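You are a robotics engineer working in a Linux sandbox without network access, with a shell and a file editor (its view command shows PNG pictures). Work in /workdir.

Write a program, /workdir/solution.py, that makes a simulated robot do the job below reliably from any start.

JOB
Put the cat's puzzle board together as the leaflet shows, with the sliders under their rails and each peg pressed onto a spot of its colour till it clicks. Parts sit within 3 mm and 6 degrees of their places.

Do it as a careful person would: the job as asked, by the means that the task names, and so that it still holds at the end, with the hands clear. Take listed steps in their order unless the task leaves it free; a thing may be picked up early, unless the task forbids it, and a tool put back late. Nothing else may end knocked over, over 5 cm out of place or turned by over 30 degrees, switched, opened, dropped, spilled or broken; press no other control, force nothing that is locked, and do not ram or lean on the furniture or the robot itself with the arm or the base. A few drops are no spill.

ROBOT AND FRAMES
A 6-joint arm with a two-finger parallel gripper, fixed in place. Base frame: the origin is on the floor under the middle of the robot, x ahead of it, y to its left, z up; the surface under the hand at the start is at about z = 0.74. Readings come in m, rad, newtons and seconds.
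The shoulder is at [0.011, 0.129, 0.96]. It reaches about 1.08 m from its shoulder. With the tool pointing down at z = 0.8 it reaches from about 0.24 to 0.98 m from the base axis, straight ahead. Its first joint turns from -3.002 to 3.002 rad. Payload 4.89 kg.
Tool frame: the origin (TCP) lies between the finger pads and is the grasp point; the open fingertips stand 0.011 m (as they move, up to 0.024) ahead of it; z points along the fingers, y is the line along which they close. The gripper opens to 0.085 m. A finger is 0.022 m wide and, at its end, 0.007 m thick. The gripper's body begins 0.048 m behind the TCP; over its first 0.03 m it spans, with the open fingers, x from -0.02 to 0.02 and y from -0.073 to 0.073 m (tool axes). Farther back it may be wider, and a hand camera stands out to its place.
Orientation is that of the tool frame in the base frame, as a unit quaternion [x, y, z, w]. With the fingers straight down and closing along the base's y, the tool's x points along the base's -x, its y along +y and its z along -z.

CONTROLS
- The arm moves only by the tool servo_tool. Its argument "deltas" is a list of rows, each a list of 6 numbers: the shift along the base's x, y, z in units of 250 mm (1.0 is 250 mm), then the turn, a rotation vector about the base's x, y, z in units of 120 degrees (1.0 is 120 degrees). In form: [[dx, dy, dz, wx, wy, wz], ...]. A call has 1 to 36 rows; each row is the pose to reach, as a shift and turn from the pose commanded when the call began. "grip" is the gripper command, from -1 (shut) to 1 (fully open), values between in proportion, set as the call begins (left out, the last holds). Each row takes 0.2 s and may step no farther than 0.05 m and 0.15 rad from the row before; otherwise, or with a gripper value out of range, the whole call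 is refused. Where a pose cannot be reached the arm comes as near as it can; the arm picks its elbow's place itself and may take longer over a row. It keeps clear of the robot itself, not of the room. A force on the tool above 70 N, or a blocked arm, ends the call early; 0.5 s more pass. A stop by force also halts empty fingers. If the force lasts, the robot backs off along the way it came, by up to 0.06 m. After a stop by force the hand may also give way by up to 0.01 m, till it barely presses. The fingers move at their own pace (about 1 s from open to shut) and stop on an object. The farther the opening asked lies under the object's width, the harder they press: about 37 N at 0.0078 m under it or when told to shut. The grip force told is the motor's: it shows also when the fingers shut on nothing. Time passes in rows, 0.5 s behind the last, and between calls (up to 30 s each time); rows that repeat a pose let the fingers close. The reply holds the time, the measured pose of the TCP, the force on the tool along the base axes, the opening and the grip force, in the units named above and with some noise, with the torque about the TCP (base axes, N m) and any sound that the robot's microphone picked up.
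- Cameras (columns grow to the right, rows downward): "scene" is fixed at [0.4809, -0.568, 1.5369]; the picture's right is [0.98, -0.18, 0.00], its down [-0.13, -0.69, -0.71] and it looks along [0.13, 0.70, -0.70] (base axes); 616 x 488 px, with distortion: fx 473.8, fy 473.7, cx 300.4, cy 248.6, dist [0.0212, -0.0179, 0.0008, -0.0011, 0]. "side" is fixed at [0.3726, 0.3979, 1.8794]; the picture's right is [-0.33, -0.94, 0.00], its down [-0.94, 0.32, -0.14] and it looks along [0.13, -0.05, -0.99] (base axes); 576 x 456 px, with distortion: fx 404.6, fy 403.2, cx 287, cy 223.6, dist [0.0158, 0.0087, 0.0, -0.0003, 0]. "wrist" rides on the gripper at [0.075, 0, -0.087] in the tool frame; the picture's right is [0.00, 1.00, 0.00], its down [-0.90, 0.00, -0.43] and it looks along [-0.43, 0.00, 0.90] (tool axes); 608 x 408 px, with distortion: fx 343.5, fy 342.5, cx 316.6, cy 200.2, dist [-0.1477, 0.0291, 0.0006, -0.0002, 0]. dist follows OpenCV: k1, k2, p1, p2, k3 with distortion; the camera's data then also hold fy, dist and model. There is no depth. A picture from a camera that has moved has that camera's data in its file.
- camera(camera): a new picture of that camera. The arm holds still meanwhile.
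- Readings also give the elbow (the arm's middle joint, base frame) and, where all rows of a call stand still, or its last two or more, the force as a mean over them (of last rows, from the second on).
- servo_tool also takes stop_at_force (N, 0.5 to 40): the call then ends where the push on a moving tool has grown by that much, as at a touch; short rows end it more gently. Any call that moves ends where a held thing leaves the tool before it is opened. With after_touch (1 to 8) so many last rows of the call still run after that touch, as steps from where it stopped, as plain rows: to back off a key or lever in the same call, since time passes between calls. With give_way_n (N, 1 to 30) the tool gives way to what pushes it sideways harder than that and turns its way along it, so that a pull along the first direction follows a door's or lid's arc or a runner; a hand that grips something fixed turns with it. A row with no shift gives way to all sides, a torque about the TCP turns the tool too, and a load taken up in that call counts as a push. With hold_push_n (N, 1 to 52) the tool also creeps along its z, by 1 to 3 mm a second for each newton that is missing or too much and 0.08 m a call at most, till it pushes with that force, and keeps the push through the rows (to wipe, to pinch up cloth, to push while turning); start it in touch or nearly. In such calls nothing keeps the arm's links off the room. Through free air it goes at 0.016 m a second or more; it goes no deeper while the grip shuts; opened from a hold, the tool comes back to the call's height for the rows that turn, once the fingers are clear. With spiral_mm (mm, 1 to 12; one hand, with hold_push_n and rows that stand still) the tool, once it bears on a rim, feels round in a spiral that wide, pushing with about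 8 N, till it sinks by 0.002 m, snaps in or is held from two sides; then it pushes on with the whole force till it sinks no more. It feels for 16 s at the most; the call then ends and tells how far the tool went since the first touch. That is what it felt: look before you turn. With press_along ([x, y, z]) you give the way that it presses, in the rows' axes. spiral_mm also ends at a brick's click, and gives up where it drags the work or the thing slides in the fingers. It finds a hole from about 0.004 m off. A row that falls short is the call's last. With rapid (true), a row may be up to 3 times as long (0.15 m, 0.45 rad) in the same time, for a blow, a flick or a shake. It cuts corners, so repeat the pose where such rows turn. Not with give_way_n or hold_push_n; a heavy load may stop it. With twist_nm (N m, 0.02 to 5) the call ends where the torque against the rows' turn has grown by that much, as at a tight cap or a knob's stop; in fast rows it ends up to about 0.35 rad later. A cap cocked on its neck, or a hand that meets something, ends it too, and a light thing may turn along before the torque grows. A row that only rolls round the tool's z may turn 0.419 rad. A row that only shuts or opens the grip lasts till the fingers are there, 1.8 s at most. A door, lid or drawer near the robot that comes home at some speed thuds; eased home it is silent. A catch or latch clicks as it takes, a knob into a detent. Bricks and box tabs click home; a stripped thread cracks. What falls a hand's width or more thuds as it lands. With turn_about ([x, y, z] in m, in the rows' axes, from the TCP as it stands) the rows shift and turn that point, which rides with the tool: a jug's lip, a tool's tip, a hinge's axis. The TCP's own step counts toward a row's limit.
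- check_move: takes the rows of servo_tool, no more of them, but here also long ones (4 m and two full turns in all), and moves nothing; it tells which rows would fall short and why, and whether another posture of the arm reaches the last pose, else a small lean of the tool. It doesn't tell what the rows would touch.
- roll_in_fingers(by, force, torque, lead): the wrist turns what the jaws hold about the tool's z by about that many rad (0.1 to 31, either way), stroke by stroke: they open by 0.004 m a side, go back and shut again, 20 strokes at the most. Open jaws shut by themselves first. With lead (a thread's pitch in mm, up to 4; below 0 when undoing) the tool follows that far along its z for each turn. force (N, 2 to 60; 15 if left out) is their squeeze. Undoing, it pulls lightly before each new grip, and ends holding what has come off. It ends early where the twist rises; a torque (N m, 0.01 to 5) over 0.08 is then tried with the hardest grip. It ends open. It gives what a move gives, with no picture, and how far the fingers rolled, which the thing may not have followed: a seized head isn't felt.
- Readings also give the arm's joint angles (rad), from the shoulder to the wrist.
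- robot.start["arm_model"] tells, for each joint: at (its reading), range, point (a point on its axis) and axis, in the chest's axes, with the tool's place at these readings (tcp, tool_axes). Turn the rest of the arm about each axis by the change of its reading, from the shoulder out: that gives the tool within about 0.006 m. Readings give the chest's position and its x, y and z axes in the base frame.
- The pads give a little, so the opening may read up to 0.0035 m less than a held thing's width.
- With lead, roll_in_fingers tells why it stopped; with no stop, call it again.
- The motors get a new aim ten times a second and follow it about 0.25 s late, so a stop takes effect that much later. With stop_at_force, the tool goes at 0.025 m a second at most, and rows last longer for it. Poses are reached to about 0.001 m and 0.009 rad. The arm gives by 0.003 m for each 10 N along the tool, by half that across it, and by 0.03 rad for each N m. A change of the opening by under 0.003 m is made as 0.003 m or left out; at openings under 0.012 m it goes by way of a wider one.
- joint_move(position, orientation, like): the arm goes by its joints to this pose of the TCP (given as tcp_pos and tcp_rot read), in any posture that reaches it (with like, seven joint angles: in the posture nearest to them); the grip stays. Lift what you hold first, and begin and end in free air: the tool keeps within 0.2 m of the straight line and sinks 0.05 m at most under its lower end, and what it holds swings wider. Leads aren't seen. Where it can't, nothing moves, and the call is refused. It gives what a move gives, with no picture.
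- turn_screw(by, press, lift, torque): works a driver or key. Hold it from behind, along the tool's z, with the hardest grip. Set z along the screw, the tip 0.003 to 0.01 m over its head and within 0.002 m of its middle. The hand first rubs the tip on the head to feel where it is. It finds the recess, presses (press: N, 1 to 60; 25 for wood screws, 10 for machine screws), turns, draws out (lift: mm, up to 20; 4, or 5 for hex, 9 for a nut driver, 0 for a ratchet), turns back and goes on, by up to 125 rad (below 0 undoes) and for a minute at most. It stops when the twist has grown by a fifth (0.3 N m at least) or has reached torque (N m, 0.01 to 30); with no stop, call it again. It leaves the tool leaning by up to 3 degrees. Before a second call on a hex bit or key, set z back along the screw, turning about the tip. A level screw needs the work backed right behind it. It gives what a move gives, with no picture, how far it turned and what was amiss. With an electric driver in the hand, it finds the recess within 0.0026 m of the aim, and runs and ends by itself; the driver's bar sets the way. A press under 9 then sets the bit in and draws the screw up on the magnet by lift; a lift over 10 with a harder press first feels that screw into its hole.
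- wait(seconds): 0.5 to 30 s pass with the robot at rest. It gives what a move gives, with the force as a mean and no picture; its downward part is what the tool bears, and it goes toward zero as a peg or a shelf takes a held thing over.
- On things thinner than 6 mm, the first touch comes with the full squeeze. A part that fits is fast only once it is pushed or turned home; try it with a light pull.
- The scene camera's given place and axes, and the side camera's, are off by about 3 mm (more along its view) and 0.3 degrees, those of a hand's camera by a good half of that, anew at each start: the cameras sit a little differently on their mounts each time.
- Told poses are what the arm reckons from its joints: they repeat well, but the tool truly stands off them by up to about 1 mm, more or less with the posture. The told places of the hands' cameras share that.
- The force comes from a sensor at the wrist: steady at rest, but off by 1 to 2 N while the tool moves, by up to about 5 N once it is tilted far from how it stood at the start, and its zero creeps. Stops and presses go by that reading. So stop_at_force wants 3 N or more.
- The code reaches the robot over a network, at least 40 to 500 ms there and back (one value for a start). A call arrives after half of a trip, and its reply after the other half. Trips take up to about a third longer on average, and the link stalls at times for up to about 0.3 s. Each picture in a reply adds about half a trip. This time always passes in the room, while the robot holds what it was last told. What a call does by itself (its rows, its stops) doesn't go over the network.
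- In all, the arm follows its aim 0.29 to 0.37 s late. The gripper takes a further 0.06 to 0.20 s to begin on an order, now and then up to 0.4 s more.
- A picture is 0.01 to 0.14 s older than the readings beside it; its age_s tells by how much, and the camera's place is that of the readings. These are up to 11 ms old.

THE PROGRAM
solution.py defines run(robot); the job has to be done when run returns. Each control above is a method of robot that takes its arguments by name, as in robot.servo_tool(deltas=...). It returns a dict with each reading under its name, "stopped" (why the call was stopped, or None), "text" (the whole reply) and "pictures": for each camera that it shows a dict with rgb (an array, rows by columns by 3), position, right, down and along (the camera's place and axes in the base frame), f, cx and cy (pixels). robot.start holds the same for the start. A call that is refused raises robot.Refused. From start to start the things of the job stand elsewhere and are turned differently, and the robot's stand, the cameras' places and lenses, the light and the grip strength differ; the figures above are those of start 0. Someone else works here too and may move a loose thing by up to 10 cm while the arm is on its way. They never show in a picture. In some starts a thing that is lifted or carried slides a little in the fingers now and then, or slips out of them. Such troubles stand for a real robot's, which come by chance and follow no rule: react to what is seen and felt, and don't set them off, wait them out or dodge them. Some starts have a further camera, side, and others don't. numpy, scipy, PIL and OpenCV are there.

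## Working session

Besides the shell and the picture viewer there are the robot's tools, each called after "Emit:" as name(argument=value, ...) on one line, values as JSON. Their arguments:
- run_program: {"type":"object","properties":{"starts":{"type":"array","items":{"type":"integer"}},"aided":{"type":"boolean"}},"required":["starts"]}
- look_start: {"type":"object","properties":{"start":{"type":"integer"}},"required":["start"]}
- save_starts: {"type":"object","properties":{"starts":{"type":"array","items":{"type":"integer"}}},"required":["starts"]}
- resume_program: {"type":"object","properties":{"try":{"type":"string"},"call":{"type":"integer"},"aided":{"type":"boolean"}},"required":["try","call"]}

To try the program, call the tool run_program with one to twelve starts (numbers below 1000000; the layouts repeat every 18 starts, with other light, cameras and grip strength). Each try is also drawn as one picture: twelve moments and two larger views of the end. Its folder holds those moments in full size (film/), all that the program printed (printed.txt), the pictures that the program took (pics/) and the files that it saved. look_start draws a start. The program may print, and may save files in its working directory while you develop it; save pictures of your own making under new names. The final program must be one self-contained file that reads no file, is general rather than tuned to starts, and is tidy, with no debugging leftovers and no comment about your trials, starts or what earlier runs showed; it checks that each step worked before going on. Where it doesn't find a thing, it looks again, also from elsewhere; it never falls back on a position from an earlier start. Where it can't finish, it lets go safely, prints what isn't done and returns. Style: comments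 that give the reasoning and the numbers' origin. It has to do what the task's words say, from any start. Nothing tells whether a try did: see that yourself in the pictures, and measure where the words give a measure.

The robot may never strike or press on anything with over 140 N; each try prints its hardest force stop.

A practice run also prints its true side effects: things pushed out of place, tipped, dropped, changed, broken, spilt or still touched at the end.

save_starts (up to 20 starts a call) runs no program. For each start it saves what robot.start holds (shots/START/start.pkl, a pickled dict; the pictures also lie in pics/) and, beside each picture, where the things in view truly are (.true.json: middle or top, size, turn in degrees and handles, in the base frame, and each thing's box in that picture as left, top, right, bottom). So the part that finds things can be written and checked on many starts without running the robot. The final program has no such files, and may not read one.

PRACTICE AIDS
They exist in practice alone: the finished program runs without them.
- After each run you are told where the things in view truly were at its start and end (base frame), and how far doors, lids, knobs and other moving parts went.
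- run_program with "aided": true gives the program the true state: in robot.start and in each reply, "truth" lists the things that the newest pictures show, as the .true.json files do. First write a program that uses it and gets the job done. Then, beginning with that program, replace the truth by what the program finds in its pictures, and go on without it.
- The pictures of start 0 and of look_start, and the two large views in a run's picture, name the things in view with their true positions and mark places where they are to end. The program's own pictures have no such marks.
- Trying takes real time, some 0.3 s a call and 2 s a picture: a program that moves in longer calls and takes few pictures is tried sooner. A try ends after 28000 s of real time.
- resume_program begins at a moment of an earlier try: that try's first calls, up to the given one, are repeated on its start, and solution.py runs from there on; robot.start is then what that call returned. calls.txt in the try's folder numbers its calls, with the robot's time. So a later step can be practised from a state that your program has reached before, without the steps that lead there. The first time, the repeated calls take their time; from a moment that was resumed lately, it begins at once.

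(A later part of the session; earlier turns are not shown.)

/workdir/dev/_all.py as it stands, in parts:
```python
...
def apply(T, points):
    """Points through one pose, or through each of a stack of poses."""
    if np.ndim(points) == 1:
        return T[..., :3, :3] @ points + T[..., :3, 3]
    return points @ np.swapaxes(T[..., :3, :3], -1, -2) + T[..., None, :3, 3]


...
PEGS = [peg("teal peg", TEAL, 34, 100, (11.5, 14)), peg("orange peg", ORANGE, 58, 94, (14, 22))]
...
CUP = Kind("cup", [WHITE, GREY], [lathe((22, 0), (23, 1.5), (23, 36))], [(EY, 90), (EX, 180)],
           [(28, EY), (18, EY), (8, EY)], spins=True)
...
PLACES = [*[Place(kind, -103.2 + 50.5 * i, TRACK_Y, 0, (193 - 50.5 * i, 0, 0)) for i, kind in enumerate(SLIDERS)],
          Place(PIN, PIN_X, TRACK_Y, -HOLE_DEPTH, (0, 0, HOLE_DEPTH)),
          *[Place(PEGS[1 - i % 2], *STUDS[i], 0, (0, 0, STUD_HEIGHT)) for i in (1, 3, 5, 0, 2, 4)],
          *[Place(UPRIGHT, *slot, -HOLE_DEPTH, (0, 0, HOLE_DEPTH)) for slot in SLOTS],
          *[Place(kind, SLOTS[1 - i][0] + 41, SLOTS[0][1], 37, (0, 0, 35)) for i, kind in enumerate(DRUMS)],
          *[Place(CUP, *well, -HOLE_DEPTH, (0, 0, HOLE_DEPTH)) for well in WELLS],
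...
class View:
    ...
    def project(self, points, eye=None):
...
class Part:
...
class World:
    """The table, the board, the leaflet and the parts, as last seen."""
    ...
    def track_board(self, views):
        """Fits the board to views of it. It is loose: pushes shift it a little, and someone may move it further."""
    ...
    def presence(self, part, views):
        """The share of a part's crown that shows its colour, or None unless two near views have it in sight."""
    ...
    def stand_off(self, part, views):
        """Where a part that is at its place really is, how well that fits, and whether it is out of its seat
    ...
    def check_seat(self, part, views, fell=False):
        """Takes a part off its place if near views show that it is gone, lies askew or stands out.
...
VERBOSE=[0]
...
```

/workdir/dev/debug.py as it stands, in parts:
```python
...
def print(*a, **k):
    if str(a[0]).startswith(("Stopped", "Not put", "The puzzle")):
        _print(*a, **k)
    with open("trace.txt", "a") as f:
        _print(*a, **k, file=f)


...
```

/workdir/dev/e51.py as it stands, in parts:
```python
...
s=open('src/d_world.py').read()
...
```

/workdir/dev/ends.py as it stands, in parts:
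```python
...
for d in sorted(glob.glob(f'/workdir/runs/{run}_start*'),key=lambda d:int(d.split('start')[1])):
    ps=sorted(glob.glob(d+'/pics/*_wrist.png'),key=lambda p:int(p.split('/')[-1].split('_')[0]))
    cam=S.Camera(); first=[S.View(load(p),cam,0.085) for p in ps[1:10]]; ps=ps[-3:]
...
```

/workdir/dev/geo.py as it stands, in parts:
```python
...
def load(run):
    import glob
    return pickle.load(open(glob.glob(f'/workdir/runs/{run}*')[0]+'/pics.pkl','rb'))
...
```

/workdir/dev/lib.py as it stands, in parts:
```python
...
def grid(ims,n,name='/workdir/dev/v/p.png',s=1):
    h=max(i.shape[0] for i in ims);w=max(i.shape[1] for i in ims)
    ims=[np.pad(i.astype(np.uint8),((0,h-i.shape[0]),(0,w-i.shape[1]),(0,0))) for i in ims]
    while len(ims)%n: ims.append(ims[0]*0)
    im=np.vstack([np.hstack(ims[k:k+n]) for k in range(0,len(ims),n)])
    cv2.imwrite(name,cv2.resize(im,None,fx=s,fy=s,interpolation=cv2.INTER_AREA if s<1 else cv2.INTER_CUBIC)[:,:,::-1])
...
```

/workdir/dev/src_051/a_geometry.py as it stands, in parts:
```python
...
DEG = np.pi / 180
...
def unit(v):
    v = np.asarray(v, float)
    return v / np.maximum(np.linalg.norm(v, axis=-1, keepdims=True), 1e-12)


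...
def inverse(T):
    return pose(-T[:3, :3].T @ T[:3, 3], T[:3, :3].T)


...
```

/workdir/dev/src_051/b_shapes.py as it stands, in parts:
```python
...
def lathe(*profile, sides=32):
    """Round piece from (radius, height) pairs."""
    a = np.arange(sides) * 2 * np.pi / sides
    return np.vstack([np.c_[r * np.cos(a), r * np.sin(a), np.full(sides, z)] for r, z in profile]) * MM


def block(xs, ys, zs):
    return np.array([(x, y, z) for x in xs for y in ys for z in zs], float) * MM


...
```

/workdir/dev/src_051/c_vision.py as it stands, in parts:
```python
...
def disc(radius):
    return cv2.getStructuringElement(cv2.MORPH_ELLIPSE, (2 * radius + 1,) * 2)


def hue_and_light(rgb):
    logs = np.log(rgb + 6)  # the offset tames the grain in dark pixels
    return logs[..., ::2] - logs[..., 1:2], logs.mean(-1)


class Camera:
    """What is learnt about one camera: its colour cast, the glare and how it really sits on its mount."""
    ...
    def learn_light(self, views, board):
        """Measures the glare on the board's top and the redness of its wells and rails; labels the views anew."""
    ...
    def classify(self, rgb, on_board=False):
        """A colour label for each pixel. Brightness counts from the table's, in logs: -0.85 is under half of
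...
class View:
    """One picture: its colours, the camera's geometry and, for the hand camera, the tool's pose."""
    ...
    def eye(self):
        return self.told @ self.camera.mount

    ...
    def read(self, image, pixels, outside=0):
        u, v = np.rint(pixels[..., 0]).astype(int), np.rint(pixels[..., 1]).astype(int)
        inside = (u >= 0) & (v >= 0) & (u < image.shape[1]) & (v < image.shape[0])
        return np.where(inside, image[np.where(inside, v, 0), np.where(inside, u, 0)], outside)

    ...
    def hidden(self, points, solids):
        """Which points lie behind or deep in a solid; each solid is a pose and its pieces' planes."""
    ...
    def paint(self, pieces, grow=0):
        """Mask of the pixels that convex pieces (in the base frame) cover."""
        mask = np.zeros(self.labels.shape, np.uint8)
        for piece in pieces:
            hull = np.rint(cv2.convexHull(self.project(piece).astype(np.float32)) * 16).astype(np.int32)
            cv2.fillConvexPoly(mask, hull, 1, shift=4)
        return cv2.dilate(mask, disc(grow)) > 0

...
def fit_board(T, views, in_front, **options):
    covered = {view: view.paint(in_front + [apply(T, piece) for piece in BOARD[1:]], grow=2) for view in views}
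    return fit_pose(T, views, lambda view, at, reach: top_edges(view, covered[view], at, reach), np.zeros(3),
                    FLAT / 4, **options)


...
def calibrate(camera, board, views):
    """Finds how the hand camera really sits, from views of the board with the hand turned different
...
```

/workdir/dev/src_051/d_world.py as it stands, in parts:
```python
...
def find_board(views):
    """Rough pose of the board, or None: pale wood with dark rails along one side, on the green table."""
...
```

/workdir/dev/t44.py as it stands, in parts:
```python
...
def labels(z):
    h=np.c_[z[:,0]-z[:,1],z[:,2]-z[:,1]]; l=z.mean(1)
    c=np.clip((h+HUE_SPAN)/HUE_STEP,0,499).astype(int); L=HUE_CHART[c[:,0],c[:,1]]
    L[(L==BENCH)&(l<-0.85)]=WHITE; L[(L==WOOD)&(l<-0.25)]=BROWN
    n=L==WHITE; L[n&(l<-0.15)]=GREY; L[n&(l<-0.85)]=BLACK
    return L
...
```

```bash
cd /workdir/dev; python ends.py 051; ls ../runs/051_start318; ls ../runs/051_start318/pics | wc -l; sed -n 1,3p ../runs/051_start318/calls.txt; cat lib.py | head -70
```

```text
051_start318 board 1.00 0.1/+0.5(0.7) 0.2/+0.8(0.8) 0.2/-0.5(1.0) 0.1/+0.3(0.9) 0.1/+0.5(0.9) 0.2/+0.3(0.9)
051_start319 board 1.00 0.2/+0.5(0.6) 0.2/+0.3(0.8) 0.2/+0.0(0.8) 0.1/+0.1(0.9) 0.3/+0.7(0.7) 0.2/+0.7(0.7)
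051_start320 board 1.00 0.1/+0.2(0.8) 0.1/+0.1(0.9) 0.2/+0.0(0.9) 0.1/+0.2(0.9) 0.1/+0.3(0.9) 0.2/+0.4(0.7)
051_start321 board 1.00 0.0/+0.5(0.8) 0.1/+0.2(0.9) 0.2/-0.0(0.9) 0.3/+0.6(0.8) 0.1/+0.6(0.8) 0.2/+0.4(0.8)
051_start322 board 1.00 0.2/-0.0(0.9) 0.0/-0.3(0.9) 0.1/-0.1(0.8) 0.3/+0.3(0.8) 0.1/+0.5(0.8) 0.2/+0.3(0.8)
051_start323 board 1.00 0.1/+0.7(0.8) 0.3/+0.9(0.9) 0.2/-0.4(1.0) 0.2/-0.3(0.8) 0.2/+0.3(0.8) 0.1/+0.4(0.8)
051_start324 board 1.00 0.2/+1.1(0.7) 0.1/+0.2(0.8) 0.0/-0.1(0.9) 0.3/+0.5(0.9) 0.2/+0.5(0.7) 0.1/+0.6(0.7)
051_start325 board 1.00 0.1/+0.5(0.9) 0.0/+0.5(0.9) 0.1/+0.3(0.9) 0.2/+0.4(0.9) 0.1/+0.6(0.9) 0.1/+0.9(0.8)
051_start326 board 1.00 0.4/+0.8(0.9) 0.2/+0.5(0.9) 0.2/+0.3(0.9) 0.7/+0.6(0.8) 0.3/+0.7(0.7) 0.3/+0.7(0.7)
051_start327 board 1.00 0.2/+0.5(0.8) 0.1/+0.1(0.8) 0.1/-0.1(0.9) 0.3/+0.5(0.9) 0.1/+0.7(0.7) 0.1/+0.6(0.7)
051_start328 board 1.00 0.3/+0.3(0.8) 0.2/+0.2(0.9) 0.1/+0.1(1.0) 0.6/+0.2(0.8) 0.2/+0.4(0.8) 0.1/+0.4(0.7)
051_start329 board 1.00 0.3/+1.0(0.8) 0.1/+0.8(0.9) 0.0/+0.3(0.9) 0.5/+0.9(0.9) 0.2/+0.5(0.8) 0.2/+0.5(0.8)
calls.txt
film
film.png
pics
printed.txt
solution.py
562
1 4.8 s servo_tool
2 6.2 s servo_tool
3 6.4 s camera
import glob,pickle,time,sys
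_src=''.join(open(f).read() for f in sorted(glob.glob('/workdir/dev/src/*.py')))+'\nVERBOSE=[0]\n'+open('/workdir/dev/debug.py').read().split('def _same')[0].replace('r = lambda ms','if not VERBOSE[0]: return\n    r = lambda ms')
open('/workdir/dev/_all.py','w').write(_src.replace('def print(','def _unused('))
sys.path.insert(0,'/workdir/dev')
from _all import *
np.set_printoptions(precision=3,suppress=True,linewidth=200)
PAL=np.array([(0,0,0),(90,130,110),(230,210,170),(120,60,40),(255,255,255),(130,130,140),(25,25,25),(200,90,60),(255,0,0),(255,255,0),(0,60,255),(0,255,255),(255,140,0),(0,220,0),(170,0,255)],np.uint8)
def loadp(run): return pickle.load(open(f'/workdir/runs/{run}/pics.pkl','rb'))
def mkviews(P):
    cams={k:Camera() for k in('scene','side','wrist')}
    return cams,[View(c,cams[c['cam']],c['opening'] if c['cam']=='wrist' else None) for c in P]
def grid(ims,n,name='/workdir/dev/v/p.png',s=1):
    h=max(i.shape[0] for i in ims);w=max(i.shape[1] for i in ims)
    ims=[np.pad(i.astype(np.uint8),((0,h-i.shape[0]),(0,w-i.shape[1]),(0,0))) for i in ims]
    while len(ims)%n: ims.append(ims[0]*0)
    im=np.vstack([np.hstack(ims[k:k+n]) for k in range(0,len(ims),n)])
    cv2.imwrite(name,cv2.resize(im,None,fx=s,fy=s,interpolation=cv2.INTER_AREA if s<1 else cv2.INTER_CUBIC)[:,:,::-1])
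def draw(im,v,pieces,col=(255,0,255)):
    m=v.paint(pieces).astype(np.uint8);im[(cv2.dilate(m,np.ones((3,3),np.uint8))-m)>0]=col
import json,os
from PIL import Image
class Run:
    def __init__(s,name):
        s.dir=f'/workdir/runs/{name}';s.log={e['n']:e for e in pickle.load(open(s.dir+'/log.pkl','rb'))};s.cam=Camera()
        fs=sorted((f for f in glob.glob(s.dir+'/pics/*.json') if not f.split('/')[-1].startswith('000_') and 'true' not in f),key=lambda f:int(f.split('/')[-1].split('_')[0]))
        assert len(fs)==len(s.log),(len(fs),len(s.log))
        s.files=dict(zip(sorted(s.log),[f[:-5] for f in fs]))
        for n in sorted(s.log)[:3]: s.view(n)
    def pic(s,n):
        f=s.files[n];c=json.load(open(f+'.json'));c['rgb']=np.array(Image.open(f+'.png').convert('RGB'));return c
    def view(s,n):
        e=s.log[n];s.cam.mount=e['mount'];s.cam.glare=e.get('glare',0);c=s.pic(n);v=View(c,s.cam,e['opening']);v.raw=c['rgb'];return v
    def world(s,n):
        e=s.log[n];w=World();w.board,w.leaflet=e['board'],e['leaflet']
        for i,T,pl in e['parts']:
            p=Part(KINDS[i],T);p.place=None if pl is None else PLACES[pl];w.parts.append(p)
        if os.path.exists(s.dir+'/maps.pkl'): w.table,w.tall=[np.unpackbits(m)[:w.table.size].reshape(w.table.shape)>0 for m in pickle.load(open(s.dir+'/maps.pkl','rb'))]
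        if e.get('held_i') is not None: w.held=w.parts[e['held_i']]
        return w
def show_edges(v,kind,T,reach=5,s=2,box=None,solids=()):
    im=cv2.resize(v.raw,None,fx=s,fy=s,interpolation=cv2.INTER_CUBIC)
    pts,nr,out=part_edges(v,kind.pieces,kind.colours,solids,T,reach);px=v.project(pts)
    for p,n,o in zip(px,nr,out):
        cv2.circle(im,tuple(np.int32((p+.5)*s)),1,(255,0,255) if np.isfinite(o) else (255,0,0),-1)
        if np.isfinite(o) and abs(o)>1.3: cv2.circle(im,tuple(np.int32((p+n*o+.5)*s)),1,(255,255,255),-1)
    return im if box is None else im[box[1]*s:box[3]*s,box[0]*s:box[2]*s]
```

View /workdir/dev/v/ends_051.png

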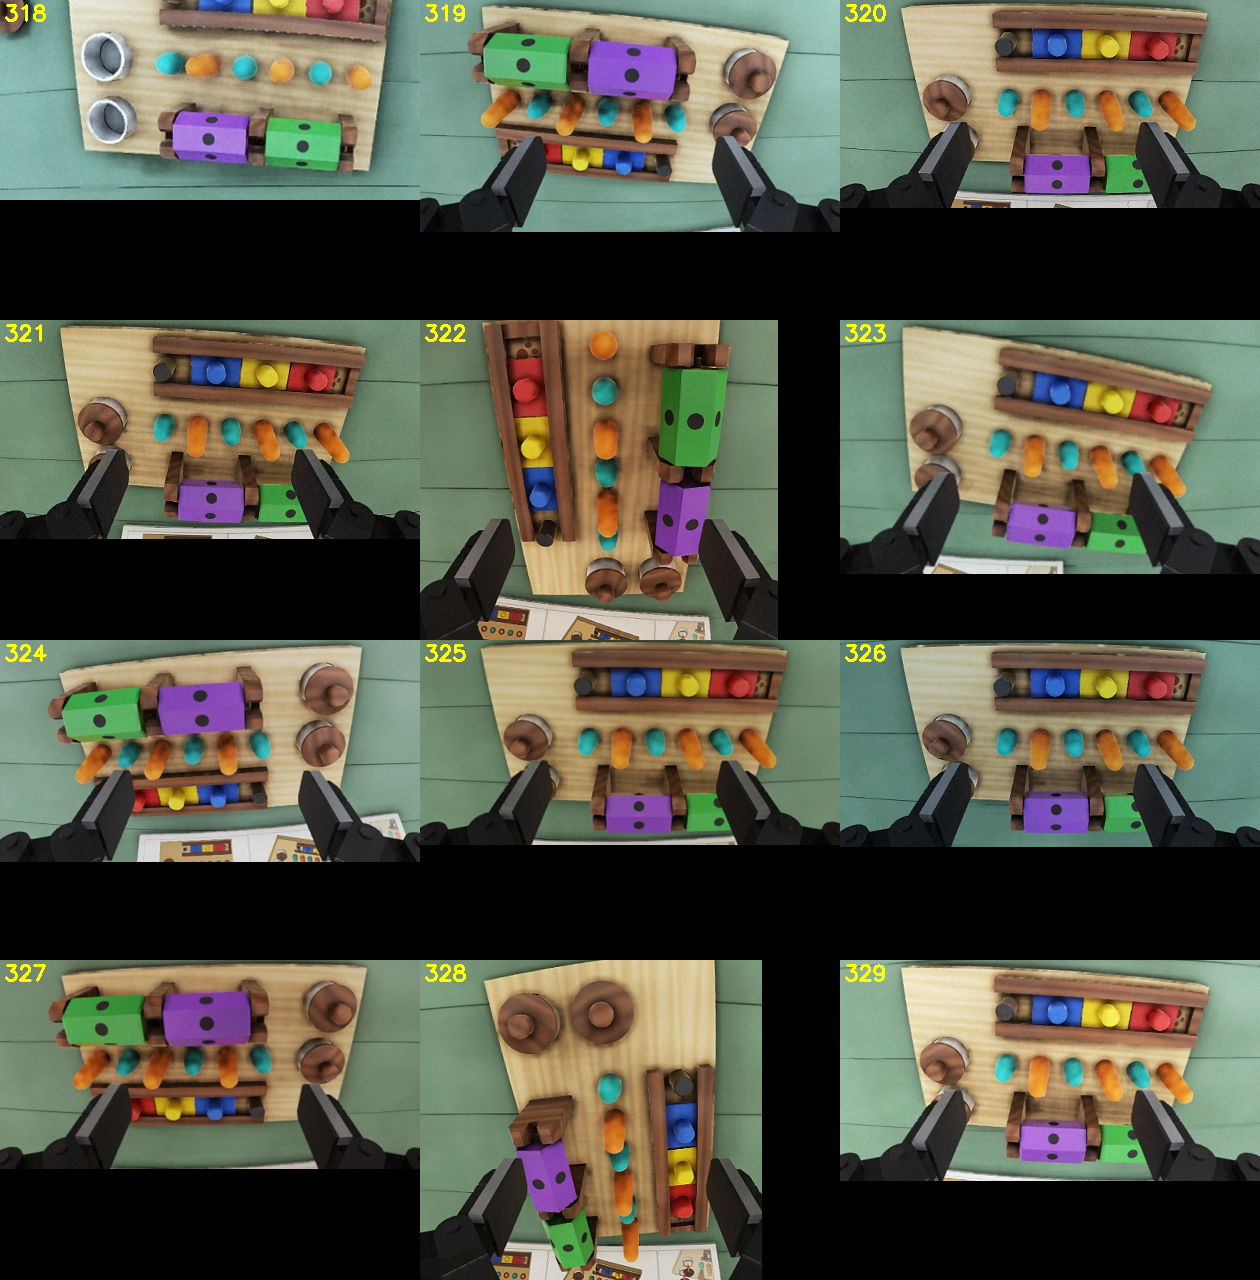

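```bash
cd /workdir/dev; mkdir -p keep318; cp -r ../runs/051_start318/pics keep318/; ls keep318/pics | grep png | sed -n '1,6p;105,150p' | tr '\n' ' '; cat keep318/pics/$(ls keep318/pics | grep json | sed -n 20p); cat > ff.py <<'E'
"""Helpers for runs of the final build (no log): pictures only."""
from lib import *
class F:
    def __init__(s,d):
        s.fs=sorted(glob.glob(d+'/pics/*_wrist.png'),key=lambda p:int(p.split('/')[-1].split('_')[0]))
        s.cam=cam=Camera(); first=[s.view(i) for i in range(1,10)]
        B=find_board(first[:6]); cam.learn_light(first,B)
        s.board=calibrate(cam,fit_board(B,first[6:],[],reaches=(12,8,5))[0],first); s.first=first
    def pic(s,i):
        p=s.fs[i]; j=json.load(open(p[:-4]+'.json')); j['rgb']=np.array(Image.open(p).convert('RGB')); return j
    def view(s,i,opening=0.085):
        c=s.pic(i); v=View(c,s.cam,opening); v.raw=c['rgb']; return v
    def sheet(s,ids,n=6,sc=.35):
        ims=[]
        for i in ids:
            im=s.pic(i)['rgb'].copy(); cv2.putText(im,str(i),(8,50),0,1.8,(255,255,0),4); ims.append(im)
        grid(ims,n,s=sc)
E
python -c "
from ff import *
f=F('keep318'); print(len(f.fs),f.cam.glare,f.cam.cast,f.cam.brown); f.sheet(range(108,150))"
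```

```text
000_scene.png 000_side.png 000_wrist.png 004_wrist.png 006_wrist.png 009_wrist.png 453_wrist.png 456_wrist.png 465_wrist.png 472_wrist.png 480_wrist.png 488_wrist.png 496_wrist.png 506_wrist.png 509_wrist.png 511_wrist.png 520_wrist.png 529_wrist.png 531_wrist.png 534_wrist.png 543_wrist.png 551_wrist.png 553_wrist.png 555_wrist.png 565_wrist.png 574_wrist.png 576_wrist.png 579_wrist.png 590_wrist.png 597_wrist.png 599_wrist.png 602_wrist.png 611_wrist.png 618_wrist.png 621_wrist.png 623_wrist.png 632_wrist.png 640_wrist.png 642_wrist.png 645_wrist.png 647_wrist.png 649_wrist.png 651_wrist.png 654_wrist.png 656_wrist.png 660_wrist.png 662_wrist.png 664_wrist.png 666_wrist.png 668_wrist.png 670_wrist.png 672_wrist.png {"position": [0.6482, 0.0587, 0.9482], "right": [0.7653, 0.6436, -0.0014], "down": [0.5817, -0.6908, 0.4295], "along": [0.2754, -0.3295, -0.903], "f": 343.5, "cx": 316.6, "cy": 200.2, "fy": 342.5, "dist": [-0.1477, 0.0291, 0.0006, -0.0002, 0], "model": "radial", "age_s": 0.034}279 0.0 [-0.311 -0.057  5.051] 0.40567256808280944
```

View /workdir/dev/v/p.png

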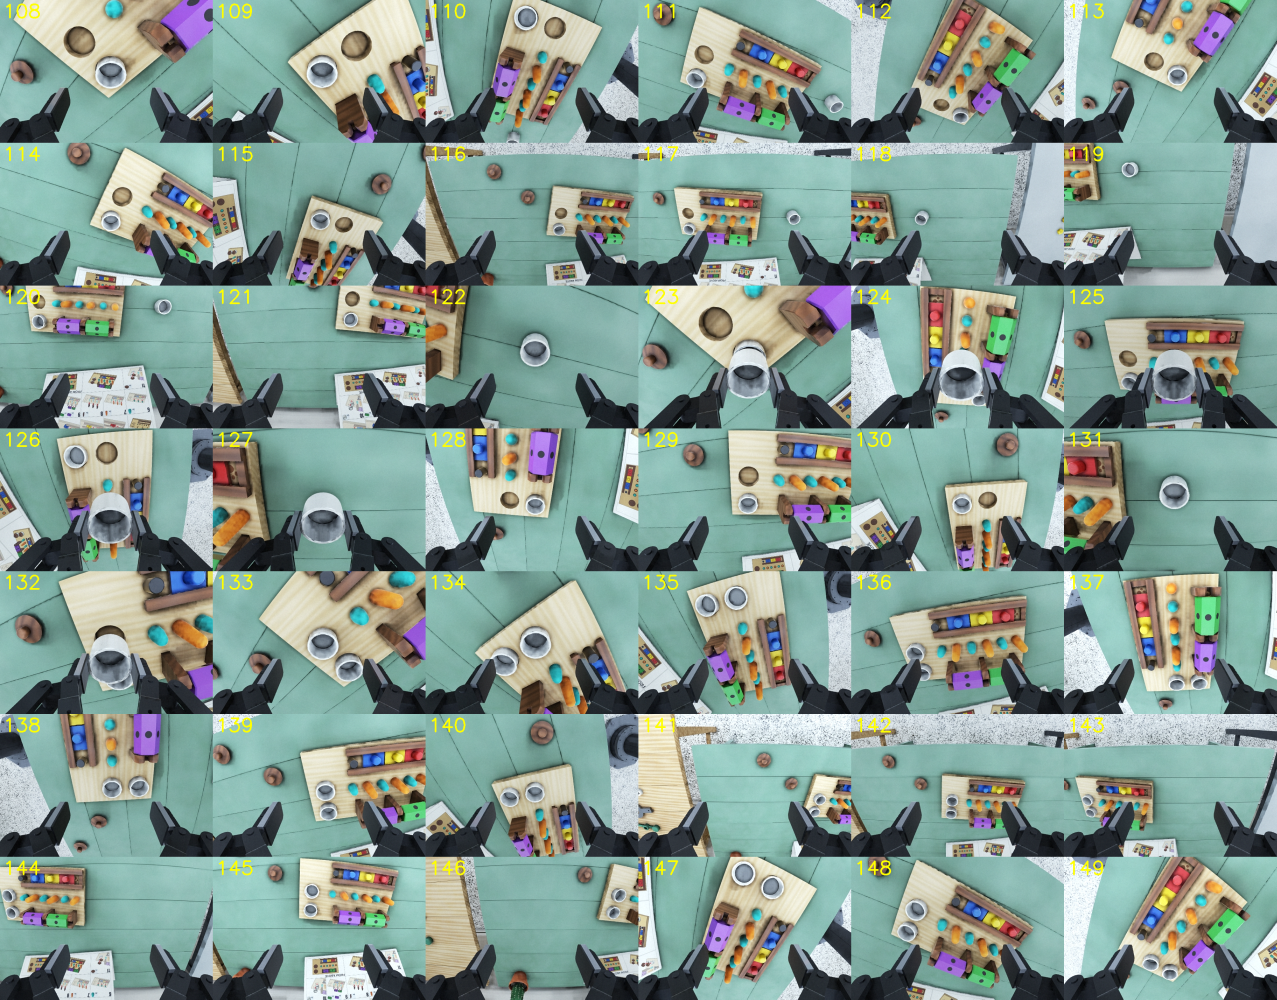

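```bash
cd /workdir/dev; cat > y1.py <<'E'
from ff import *
import _all
f=F('keep318'); _all.VERBOSE[0]=1
def world(n):
    w=World(); w.board=f.board
    for pl in PLACES[:n]: w.parts.append(Part(pl.kind,w.board@pl.pose,pl))
    return w
ims=[]
for ids,n in (((108,109),16),((110,111,112),16),((133,134),17),((135,136,137),17),((138,139,140),17)):
    w=world(n); vs=[f.view(i) for i in ids]; w.track_board(vs); p=w.parts[-1]
    print(ids,w.presence(p,vs)); w.check_seat(p,vs); print('  ->',p.place is not None)
    for v in vs[:2]:
        c=v.project(apply(w.board@PLACES[n-1].pose,CUP.middle)).astype(int); sl=np.s_[max(c[1]-70,0):c[1]+70,max(c[0]-70,0):c[0]+70]
        ims+= [v.raw[sl],PAL[v.labels][sl]]
grid(ims,8,s=1.1)
E
python y1.py
```

```text
  # board  d=[-0.481  0.534  0.   ] r=[0.    0.    0.061] 0.98 219.0
  # presence cup [78. 77.]
(108, 109) 0.7742830712303423
  # presence cup [78. 77.]
  # judge cup d=[-0.42  -1.117 -2.812] r=[-0. -0.  0.] 0.4 -2.81
  -> False
  # board  d=[-0.767  0.26   0.   ] r=[0.   0.   0.07] 0.99 351.0
  # presence cup [72. 81. 82.]
(110, 111, 112) 0.786526655304488
  # presence cup [72. 81. 82.]
  # judge cup d=[16.355 13.278 -0.295] r=[ 28.246 -25.76  -17.537] 0.42 -4.13
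  -> False
  # board  d=[-0.25   0.445  0.   ] r=[0.    0.    0.054] 1.0 122.0
  # presence cup [76. 77.]
(133, 134) 0.7607565011820331
  # presence cup [76. 77.]
  # judge cup d=[-2.557  8.978 -5.144] r=[18.201  3.294  7.714] 0.61 -6.07
  -> False
  # board  d=[-0.422  0.256  0.   ] r=[0.   0.   0.07] 1.0 248.0
  # presence cup [77. 76. 76.]
(135, 136, 137) 0.7634379509379509
  # presence cup [77. 76. 76.]
  # judge cup d=[ 8.778 -6.87  -4.697] r=[-16.042 -14.815   6.6  ] 0.54 -5.99
  -> False
  # board  d=[-0.591  0.264  0.   ] r=[0.   0.   0.06] 1.0 222.0
  # presence cup [80. 77. 77.]
(138, 139, 140) 0.7820048309178745
  # presence cup [80. 77. 77.]
  # judge cup d=[-0.712  0.33  -6.163] r=[-0. -0.  0.] 0.55 -6.16
  # mouth 0
  -> True
```

View /workdir/dev/v/p.png

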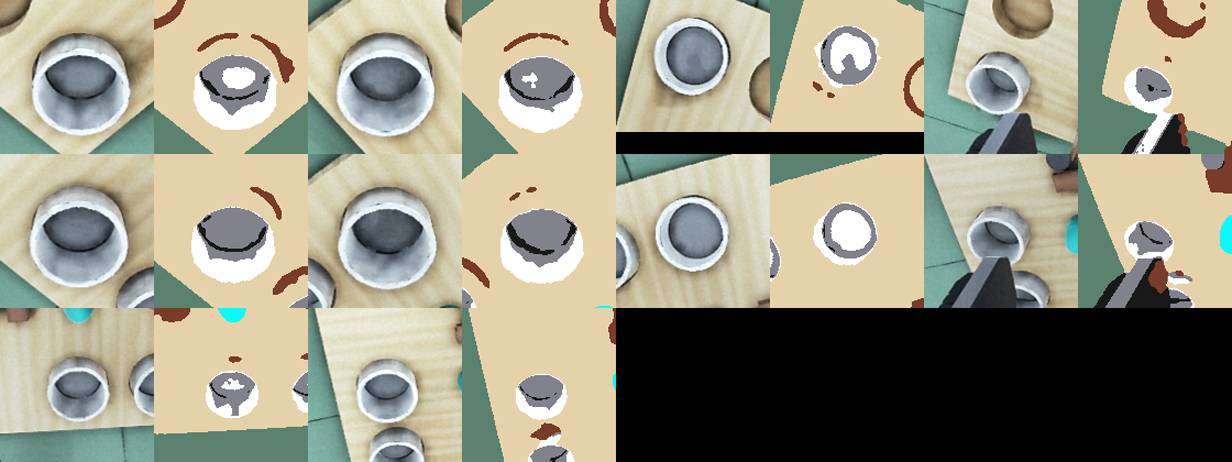

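```bash
cd /workdir/dev; cat > y2.py <<'E'
from ff import *
from multiprocessing import Pool
def job(d):
    try: f=F(d)
    except Exception as e: return None
    if len(f.fs)<100: return None
    out=[];B=f.board
    for i in range(90,len(f.fs)):
        j=json.load(open(f.fs[i][:-4]+'.json'))
        for k in (15,16):
            m=apply(B@PLACES[k].pose,CUP.middle); q=m-np.array(j['position']); dist=np.linalg.norm(q)
            if abs(dist-0.19)<0.012 and unit(q)@j['along']>np.cos(3*DEG):
                v=f.view(i); Bk=fit_board(B,[v],[apply(B@p.pose,pc) for p in PLACES for pc in p.kind.pieces])[0]
                T=Bk@PLACES[k].pose
                rim=apply(T,lathe((21.3,36),sides=120))
                wall=apply(T,lathe(*[(23,z) for z in range(21,35,2)],sides=120))
                n=unit((wall-T[:3,3])*(1,1,0)); wall=wall[np.sum(n*unit(v.eye[:3,3]-wall),1)>0.25]
                ring=apply(T,lathe(*[(r,17) for r in (30,33,36)],sides=120)); ring=ring[~v.hidden(ring,[(T,CUP.planes)])&(abs(apply(inverse(Bk),ring)[:,0])<.157)&(abs(apply(inverse(Bk),ring)[:,1]-.062*(k==15)-.01*(k==15)+.03*(k==16))<.025)]
                def rd(P):
                    px=np.rint(v.project(P)).astype(int); px=px[~v.read(v.fingers,px,True)]; return v.rgb[px[:,1],px[:,0]],v.labels[px[:,1],px[:,0]]
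                r=rd(rim)
                if np.median(r[0][:,2])<0.85*np.median(r[0][:,0]) and np.median(r[0][:,2])<150: continue
                out.append(dict(i=i,k=k,cast=f.cam.cast.copy(),rim=r,wall=rd(wall),wood=rd(ring),board=Bk))
    return d,f.cam.glare,out
if __name__=='__main__':
    ds=[d for d in sorted(glob.glob('../runs/0[345]*_start*')) if os.path.exists(d+'/pics')]+['keep4006','keep77777']
    with Pool(8) as p: R=[r for r in p.map(job,ds) if r and r[2]]
    pickle.dump(R,open('cups.pkl','wb'))
    for d,g,out in R:
        cast=np.mean([o['cast'] for o in out],0); s=f'{d[-12:]:12} g{g:.2f} cast {cast[0]:+.2f} {cast[1]:+.2f} {cast[2]:.2f} n{len(out)} '
        for key in 'rim','wall','wood':
            h,l=hue_and_light(np.vstack([o[key][0] for o in out])); lab=np.concatenate([o[key][1] for o in out]); h=np.median(h,0)-cast[:2]
            s+=f'| {key} {h[0]:+.2f} {h[1]:+.2f} L{np.median(l)-cast[2]:+.2f} w{np.mean(lab==WOOD):.2f} '
        print(s)
E
nproc; OMP_NUM_THREADS=1 python y2.py
```

```text
2
37_start4006 g0.00 cast -0.21 -0.16 4.67 n4 | rim +0.22 +0.16 L+0.63 w0.00 | wall +0.31 +0.07 L+0.19 w0.30 | wood +0.36 -0.14 L+0.32 w0.93 
7_start77777 g0.42 cast -0.21 -0.06 5.01 n2 | rim +0.20 +0.08 L+0.38 w0.23 | wall +0.23 +0.06 L+0.24 w0.81 | wood +0.27 -0.07 L+0.23 w0.99 
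041_start100 g0.00 cast -0.25 -0.15 4.68 n4 | rim +0.26 +0.14 L+0.60 w0.05 | wall +0.33 +0.07 L+0.19 w0.14 | wood +0.39 -0.15 L+0.36 w0.93 
041_start102 g0.00 cast -0.21 -0.19 4.83 n4 | rim +0.24 +0.16 L+0.47 w0.09 | wall +0.28 +0.09 L+0.25 w0.47 | wood +0.34 -0.12 L+0.23 w0.97 
041_start103 g0.00 cast -0.24 -0.16 4.89 n2 | rim +0.25 +0.14 L+0.50 w0.00 | wall +0.30 +0.07 L+0.09 w0.78 | wood +0.38 -0.16 L+0.21 w0.99 
041_start104 g0.00 cast -0.32 -0.08 4.60 n4 | rim +0.29 +0.10 L+0.66 w0.41 | wall +0.33 +0.07 L+0.34 w0.18 | wood +0.41 -0.14 L+0.37 w0.97 
041_start105 g0.26 cast -0.19 -0.17 4.83 n4 | rim +0.20 +0.16 L+0.51 w0.05 | wall +0.26 +0.10 L+0.30 w0.24 | wood +0.32 -0.13 L+0.24 w0.99 
041_start106 g0.21 cast -0.20 -0.18 4.70 n6 | rim +0.22 +0.16 L+0.52 w0.01 | wall +0.25 +0.12 L+0.36 w0.18 | wood +0.33 -0.12 L+0.28 w0.92 
041_start108 g0.00 cast -0.25 -0.10 5.01 n4 | rim +0.24 +0.10 L+0.39 w0.20 | wall +0.28 +0.06 L+0.14 w0.80 | wood +0.32 -0.11 L+0.20 w0.97 
045_start110 g0.00 cast -0.26 -0.17 4.75 n4 | rim +0.25 +0.16 L+0.57 w0.00 | wall +0.30 +0.09 L+0.29 w0.33 | wood +0.37 -0.13 L+0.31 w0.97 
045_start112 g0.00 cast -0.28 -0.11 4.92 n5 | rim +0.24 +0.13 L+0.44 w0.07 | wall +0.29 +0.07 L+0.16 w0.66 | wood +0.33 -0.12 L+0.26 w0.93 
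045_start117 g0.00 cast -0.24 -0.19 4.79 n4 | rim +0.24 +0.18 L+0.57 w0.03 | wall +0.30 +0.08 L+0.27 w0.26 | wood +0.37 -0.14 L+0.29 w0.95 
045_start302 g0.16 cast -0.19 -0.18 4.78 n4 | rim +0.22 +0.16 L+0.55 w0.00 | wall +0.28 +0.09 L+0.27 w0.35 | wood +0.32 -0.10 L+0.35 w0.94 
051_start318 g0.00 cast -0.31 -0.06 5.09 n4 | rim +0.27 +0.07 L+0.41 w0.94 | wall +0.28 +0.06 L+0.18 w0.91 | wood +0.34 -0.10 L+0.21 w0.99 
051_start319 g0.07 cast -0.27 -0.08 4.99 n4 | rim +0.23 +0.11 L+0.41 w0.08 | wall +0.28 +0.05 L+0.09 w0.66 | wood +0.33 -0.13 L+0.17 w0.97 
051_start320 g0.00 cast -0.25 -0.14 4.77 n4 | rim +0.26 +0.15 L+0.53 w0.10 | wall +0.29 +0.10 L+0.36 w0.37 | wood +0.36 -0.12 L+0.31 w0.98 
051_start321 g0.00 cast -0.23 -0.20 4.77 n4 | rim +0.24 +0.17 L+0.59 w0.00 | wall +0.29 +0.09 L+0.30 w0.28 | wood +0.37 -0.15 L+0.28 w0.98 
051_start322 g0.01 cast -0.17 -0.25 4.55 n2 | rim +0.21 +0.20 L+0.68 w0.00 | wall +0.33 +0.07 L+0.20 w0.07 | wood +0.36 -0.14 L+0.36 w0.96 
051_start323 g0.00 cast -0.26 -0.15 4.87 n4 | rim +0.24 +0.14 L+0.51 w0.10 | wall +0.29 +0.08 L+0.26 w0.63 | wood +0.35 -0.12 L+0.28 w0.98 
051_start324 g0.32 cast -0.19 -0.11 5.05 n4 | rim +0.20 +0.11 L+0.40 w0.06 | wall +0.25 +0.06 L+0.11 w0.47 | wood +0.28 -0.11 L+0.17 w0.98 
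051_start325 g0.06 cast -0.22 -0.22 4.78 n4 | rim +0.22 +0.20 L+0.60 w0.00 | wall +0.29 +0.09 L+0.26 w0.22 | wood +0.34 -0.12 L+0.31 w0.97 
051_start326 g0.00 cast -0.34 -0.08 4.80 n2 | rim +0.28 +0.12 L+0.57 w0.12 | wall +0.33 +0.05 L+0.08 w0.65 | wood +0.38 -0.12 L+0.34 w0.97 
051_start327 g0.29 cast -0.15 -0.19 4.83 n4 | rim +0.20 +0.16 L+0.47 w0.00 | wall +0.27 +0.08 L+0.17 w0.37 | wood +0.34 -0.16 L+0.17 w0.96 
051_start328 g0.00 cast -0.21 -0.21 4.67 n2 | rim +0.22 +0.18 L+0.58 w0.00 | wall +0.28 +0.09 L+0.26 w0.56 | wood +0.34 -0.13 L+0.30 w0.99 
051_start329 g0.39 cast -0.21 -0.15 5.01 n4 | rim +0.21 +0.15 L+0.48 w0.00 | wall +0.25 +0.10 L+0.28 w0.27 | wood +0.31 -0.11 L+0.22 w0.98 
```

```bash
cd /workdir/dev; cat > y3.py <<'E'
from ff import *
R=pickle.load(open('cups.pkl','rb'))
for d,g,out in R:
    f=F(d); W=[]; per=[]
    for v in f.first+[f.view(i) for i in (11,12,15,16,19,20)]:
        f.cam.classify(v.rgb)
        m=v.paint([apply(f.board,block((-150,150),(20,36),(24,)))])|v.paint([apply(f.board,block((70,150),(-90,-35),(24,)))]); m&=~cv2.dilate(v.fingers.astype(np.uint8),disc(6)).astype(bool)&np.isin(v.labels,(WOOD,WHITE))
        if m.sum()>300:
            h=hue_and_light(v.rgb[m])[0]-f.cam.cast[:2]; W.append(h); per.append(np.median(h[:,1]))
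    W=np.vstack(W)
    s=f'{d[-8:]:8} g{g:.2f} wood red {np.median(W[:,0]):.2f} blue {np.percentile(W[:,1],[10,50,90,99]).round(2)} worstview {max(per):+.2f}'
    for key in 'wall','rim':
        h=np.vstack([hue_and_light(o[key][0])[0]-o['cast'][:2] for o in out]); s+=f' {key} {np.percentile(h[:,1],[10,25,50]).round(2)}'
    print(s)
E
OMP_NUM_THREADS=1 python y3.py
```

```text
tart4006 g0.00 wood red 0.30 blue [-0.17 -0.1  -0.04 -0.01] worstview -0.07 wall [0.   0.04 0.07] rim [0.15 0.16 0.16]
art77777 g0.42 wood red 0.25 blue [-0.08 -0.03 -0.    0.14] worstview -0.01 wall [0.04 0.05 0.06] rim [0.04 0.07 0.08]
start100 g0.00 wood red 0.35 blue [-0.14 -0.09 -0.05 -0.04] worstview -0.08 wall [-0.    0.04  0.07] rim [0.11 0.13 0.14]
start102 g0.00 wood red 0.30 blue [-0.06 -0.02  0.01  0.03] worstview -0.00 wall [0.03 0.06 0.09] rim [0.11 0.15 0.16]
start103 g0.00 wood red 0.33 blue [-0.12 -0.06 -0.02  0.01] worstview -0.04 wall [0.02 0.05 0.07] rim [0.13 0.13 0.14]
start104 g0.00 wood red 0.37 blue [-0.17 -0.11 -0.07 -0.05] worstview -0.08 wall [0.03 0.06 0.07] rim [0.08 0.09 0.1 ]
start105 g0.26 wood red 0.26 blue [-0.08 -0.04 -0.01  0.01] worstview -0.02 wall [0.03 0.07 0.1 ] rim [0.11 0.15 0.15]
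start106 g0.21 wood red 0.27 blue [-0.11 -0.03  0.01  0.14] worstview -0.01 wall [0.03 0.07 0.12] rim [0.12 0.14 0.16]
start108 g0.00 wood red 0.32 blue [-0.09 -0.05 -0.01  0.02] worstview -0.02 wall [-0.02  0.02  0.05] rim [0.04 0.09 0.1 ]
start110 g0.00 wood red 0.32 blue [-0.1  -0.04 -0.01  0.01] worstview -0.02 wall [0.03 0.06 0.09] rim [0.14 0.15 0.16]
start112 g0.00 wood red 0.30 blue [-0.13 -0.05 -0.01  0.01] worstview -0.03 wall [0.01 0.04 0.07] rim [0.01 0.11 0.13]
start117 g0.00 wood red 0.31 blue [-0.13 -0.08 -0.04 -0.01] worstview -0.06 wall [0.03 0.06 0.08] rim [0.14 0.16 0.18]
start302 g0.16 wood red 0.28 blue [-0.13 -0.05 -0.01  0.01] worstview -0.02 wall [0.02 0.06 0.08] rim [0.13 0.15 0.16]
start318 g0.00 wood red 0.31 blue [-0.11 -0.05 -0.02  0.05] worstview -0.03 wall [0.03 0.05 0.06] rim [0.05 0.07 0.07]
start319 g0.07 wood red 0.30 blue [-0.08 -0.03  0.01  0.03] worstview -0.01 wall [-0.01  0.02  0.05] rim [0.09 0.1  0.11]
start320 g0.00 wood red 0.31 blue [-0.09 -0.04 -0.01  0.01] worstview -0.03 wall [0.04 0.07 0.1 ] rim [0.09 0.13 0.14]
start321 g0.00 wood red 0.32 blue [-0.16 -0.08 -0.03 -0.  ] worstview -0.04 wall [0.03 0.06 0.09] rim [0.15 0.16 0.17]
start322 g0.01 wood red 0.30 blue [-0.15 -0.09 -0.03  0.17] worstview -0.06 wall [-0.    0.03  0.07] rim [0.19 0.19 0.2 ]
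start323 g0.00 wood red 0.30 blue [-0.12 -0.05 -0.01  0.16] worstview -0.02 wall [0.03 0.06 0.08] rim [0.1  0.13 0.14]
start324 g0.32 wood red 0.27 blue [-0.08 -0.03  0.01  0.04] worstview -0.00 wall [-0.02  0.01  0.06] rim [0.09 0.1  0.11]
start325 g0.06 wood red 0.29 blue [-0.1  -0.05 -0.01  0.02] worstview -0.03 wall [0.03 0.06 0.09] rim [0.18 0.19 0.2 ]
start326 g0.00 wood red 0.35 blue [-0.15 -0.08 -0.04  0.17] worstview -0.05 wall [-0.11  0.01  0.05] rim [0.05 0.11 0.12]
start327 g0.29 wood red 0.27 blue [-0.13 -0.05 -0.    0.03] worstview -0.02 wall [0.02 0.05 0.08] rim [0.15 0.15 0.16]
start328 g0.00 wood red 0.30 blue [-0.14 -0.07 -0.01  0.02] worstview -0.03 wall [0.04 0.06 0.09] rim [0.17 0.18 0.18]
start329 g0.39 wood red 0.26 blue [-0.1  -0.03  0.01  0.16] worstview -0.01 wall [0.04 0.08 0.1 ] rim [0.13 0.14 0.15]
```

```bash
cd /workdir/dev; cat > audit.py <<'E'
"""Margins of the seat checks on recorded pictures (last pair of close views per place, and the final review)."""
from ff import *
import _all
from multiprocessing import Pool
def job(d):
    f=F(d); B=f.board; aims={}
    if len(f.fs)<100: return None
    for i in range(10,len(f.fs)):
        j=json.load(open(f.fs[i][:-4]+'.json')); aims[i]=np.array(j['position'])+0.19*np.array(j['along'])
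    out={}
    for k,pl in enumerate(PLACES):
        if ONLY and pl.kind.name not in ONLY: continue
        m=apply(B@pl.pose,pl.kind.middle)
        pairs=[i for i in aims if i+1 in aims and np.linalg.norm(aims[i]-m)<0.008 and np.linalg.norm(aims[i+1]-m)<0.008]
        if not pairs: continue
        i=pairs[-1]; vs=[f.view(i),f.view(i+1)]
        w=World(); w.board=B
        w.parts=[Part(q.kind,B@q.pose,q) for q in PLACES[:k+1]]
        try: w.track_board(vs)
        except Trouble: continue
        p=w.parts[-1]; pr=w.presence(p,vs)
        T,a,o=(p.pose,1,False) if p.kind in PEGS else w.stand_off(p,vs)
        out[k]=(pr,a,o,(apply(T,p.kind.middle)-p.middle)*1000,i)
    return d,out
ONLY=sys.argv[1].split(',') if len(sys.argv)>1 else []
if __name__=='__main__':
    ds=[d for d,_,_ in pickle.load(open('cups.pkl','rb'))]+sorted(sum((glob.glob(f'../runs/{r}_start*') for r in sys.argv[2:]),[]))
    with Pool(2) as p: R=[r for r in p.map(job,ds) if r]
    by={}
    for d,out in R:
        for k,v in out.items(): by.setdefault(PLACES[k].kind.name,[]).append((d.split('start')[-1],k,*v))
    for name,rows in by.items():
        pr=sorted((r[2],r[0]) for r in rows if r[2] is not None); ag=sorted((r[3],r[0]) for r in rows)
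        print(f'{name:14} n={len(rows)} presence lowest',' '.join(f'{a:.2f}({b})' for a,b in pr[:4]),f'med {np.median([a for a,_ in pr]):.2f} none {len(rows)-len(pr)} | agreement',' '.join(f'{a:.2f}({b})' for a,b in ag[:6]),f'med {np.median([a for a,_ in ag]):.2f}','| out:',[(r[0],r[1],r[5].round(1).tolist()) for r in rows if r[4]])
E
time OMP_NUM_THREADS=1 python audit.py
```

```text
red slider     n=24 presence lowest 0.93(105) 0.94(117) 0.94(318) 0.94(323) med 0.97 none 0 | agreement 0.56(102) 0.56(321) 0.64(323) 0.65(105) 0.65(325) 0.69(318) med 0.73 | out: []
yellow slider  n=25 presence lowest 0.88(117) 0.91(302) 0.93(105) 0.93(102) med 0.96 none 0 | agreement 0.54(321) 0.57(329) 0.59(326) 0.59(103) 0.59(325) 0.59(102) med 0.70 | out: []
blue slider    n=24 presence lowest 0.91(117) 0.93(100) 0.93(302) 0.94(102) med 0.97 none 0 | agreement 0.44(323) 0.49(4006) 0.49(105) 0.49(325) 0.52(102) 0.53(112) med 0.65 | out: []
stop pin       n=24 presence lowest 1.00(100) 1.00(102) 1.00(103) 1.00(104) med 1.00 none 0 | agreement 0.57(302) 0.58(110) 0.58(103) 0.59(4006) 0.59(321) 0.60(77777) med 0.64 | out: []
teal peg       n=74 presence lowest 1.00(100) 1.00(100) 1.00(100) 1.00(102) med 1.00 none 0 | agreement 1.00(100) 1.00(100) 1.00(100) 1.00(102) 1.00(102) 1.00(102) med 1.00 | out: []
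orange peg     n=75 presence lowest 1.00(100) 1.00(100) 1.00(100) 1.00(102) med 1.00 none 0 | agreement 1.00(100) 1.00(100) 1.00(100) 1.00(102) 1.00(102) 1.00(102) med 1.00 | out: []
upright        n=75 presence lowest 0.92(102) 0.93(102) 0.94(103) 0.94(103) med 0.96 none 0 | agreement 0.77(103) 0.77(117) 0.77(319) 0.78(319) 0.79(328) 0.80(117) med 0.88 | out: []
purple drum    n=25 presence lowest 0.96(318) 0.97(102) 0.97(321) 0.97(329) med 0.98 none 0 | agreement 0.79(77777) 0.79(324) 0.80(102) 0.80(319) 0.81(322) 0.81(100) med 0.82 | out: []
green drum     n=23 presence lowest 0.93(322) 0.94(105) 0.95(112) 0.95(103) med 0.98 none 0 | agreement 0.65(324) 0.69(327) 0.74(319) 0.76(322) 0.79(302) 0.82(77777) med 0.84 | out: []
cup            n=49 presence lowest 0.76(318) 0.77(318) 0.84(104) 0.92(104) med 1.00 none 0 | agreement 0.40(318) 0.61(104) 0.61(318) 0.84(104) 0.94(4006) 0.97(117) med 0.99 | out: [('106', 16, [1.4, 1.8, 8.1]), ('318', 16, [3.5, 0.9, -6.1])]
cover          n=46 presence lowest 0.98(117) 1.00(100) 1.00(100) 1.00(102) med 1.00 none 0 | agreement 0.48(104) 0.49(117) 0.50(322) 0.51(100) 0.54(302) 0.54(100) med 0.66 | out: []
real	1m39.961s
user	3m3.155s
sys	0m1.887s
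```

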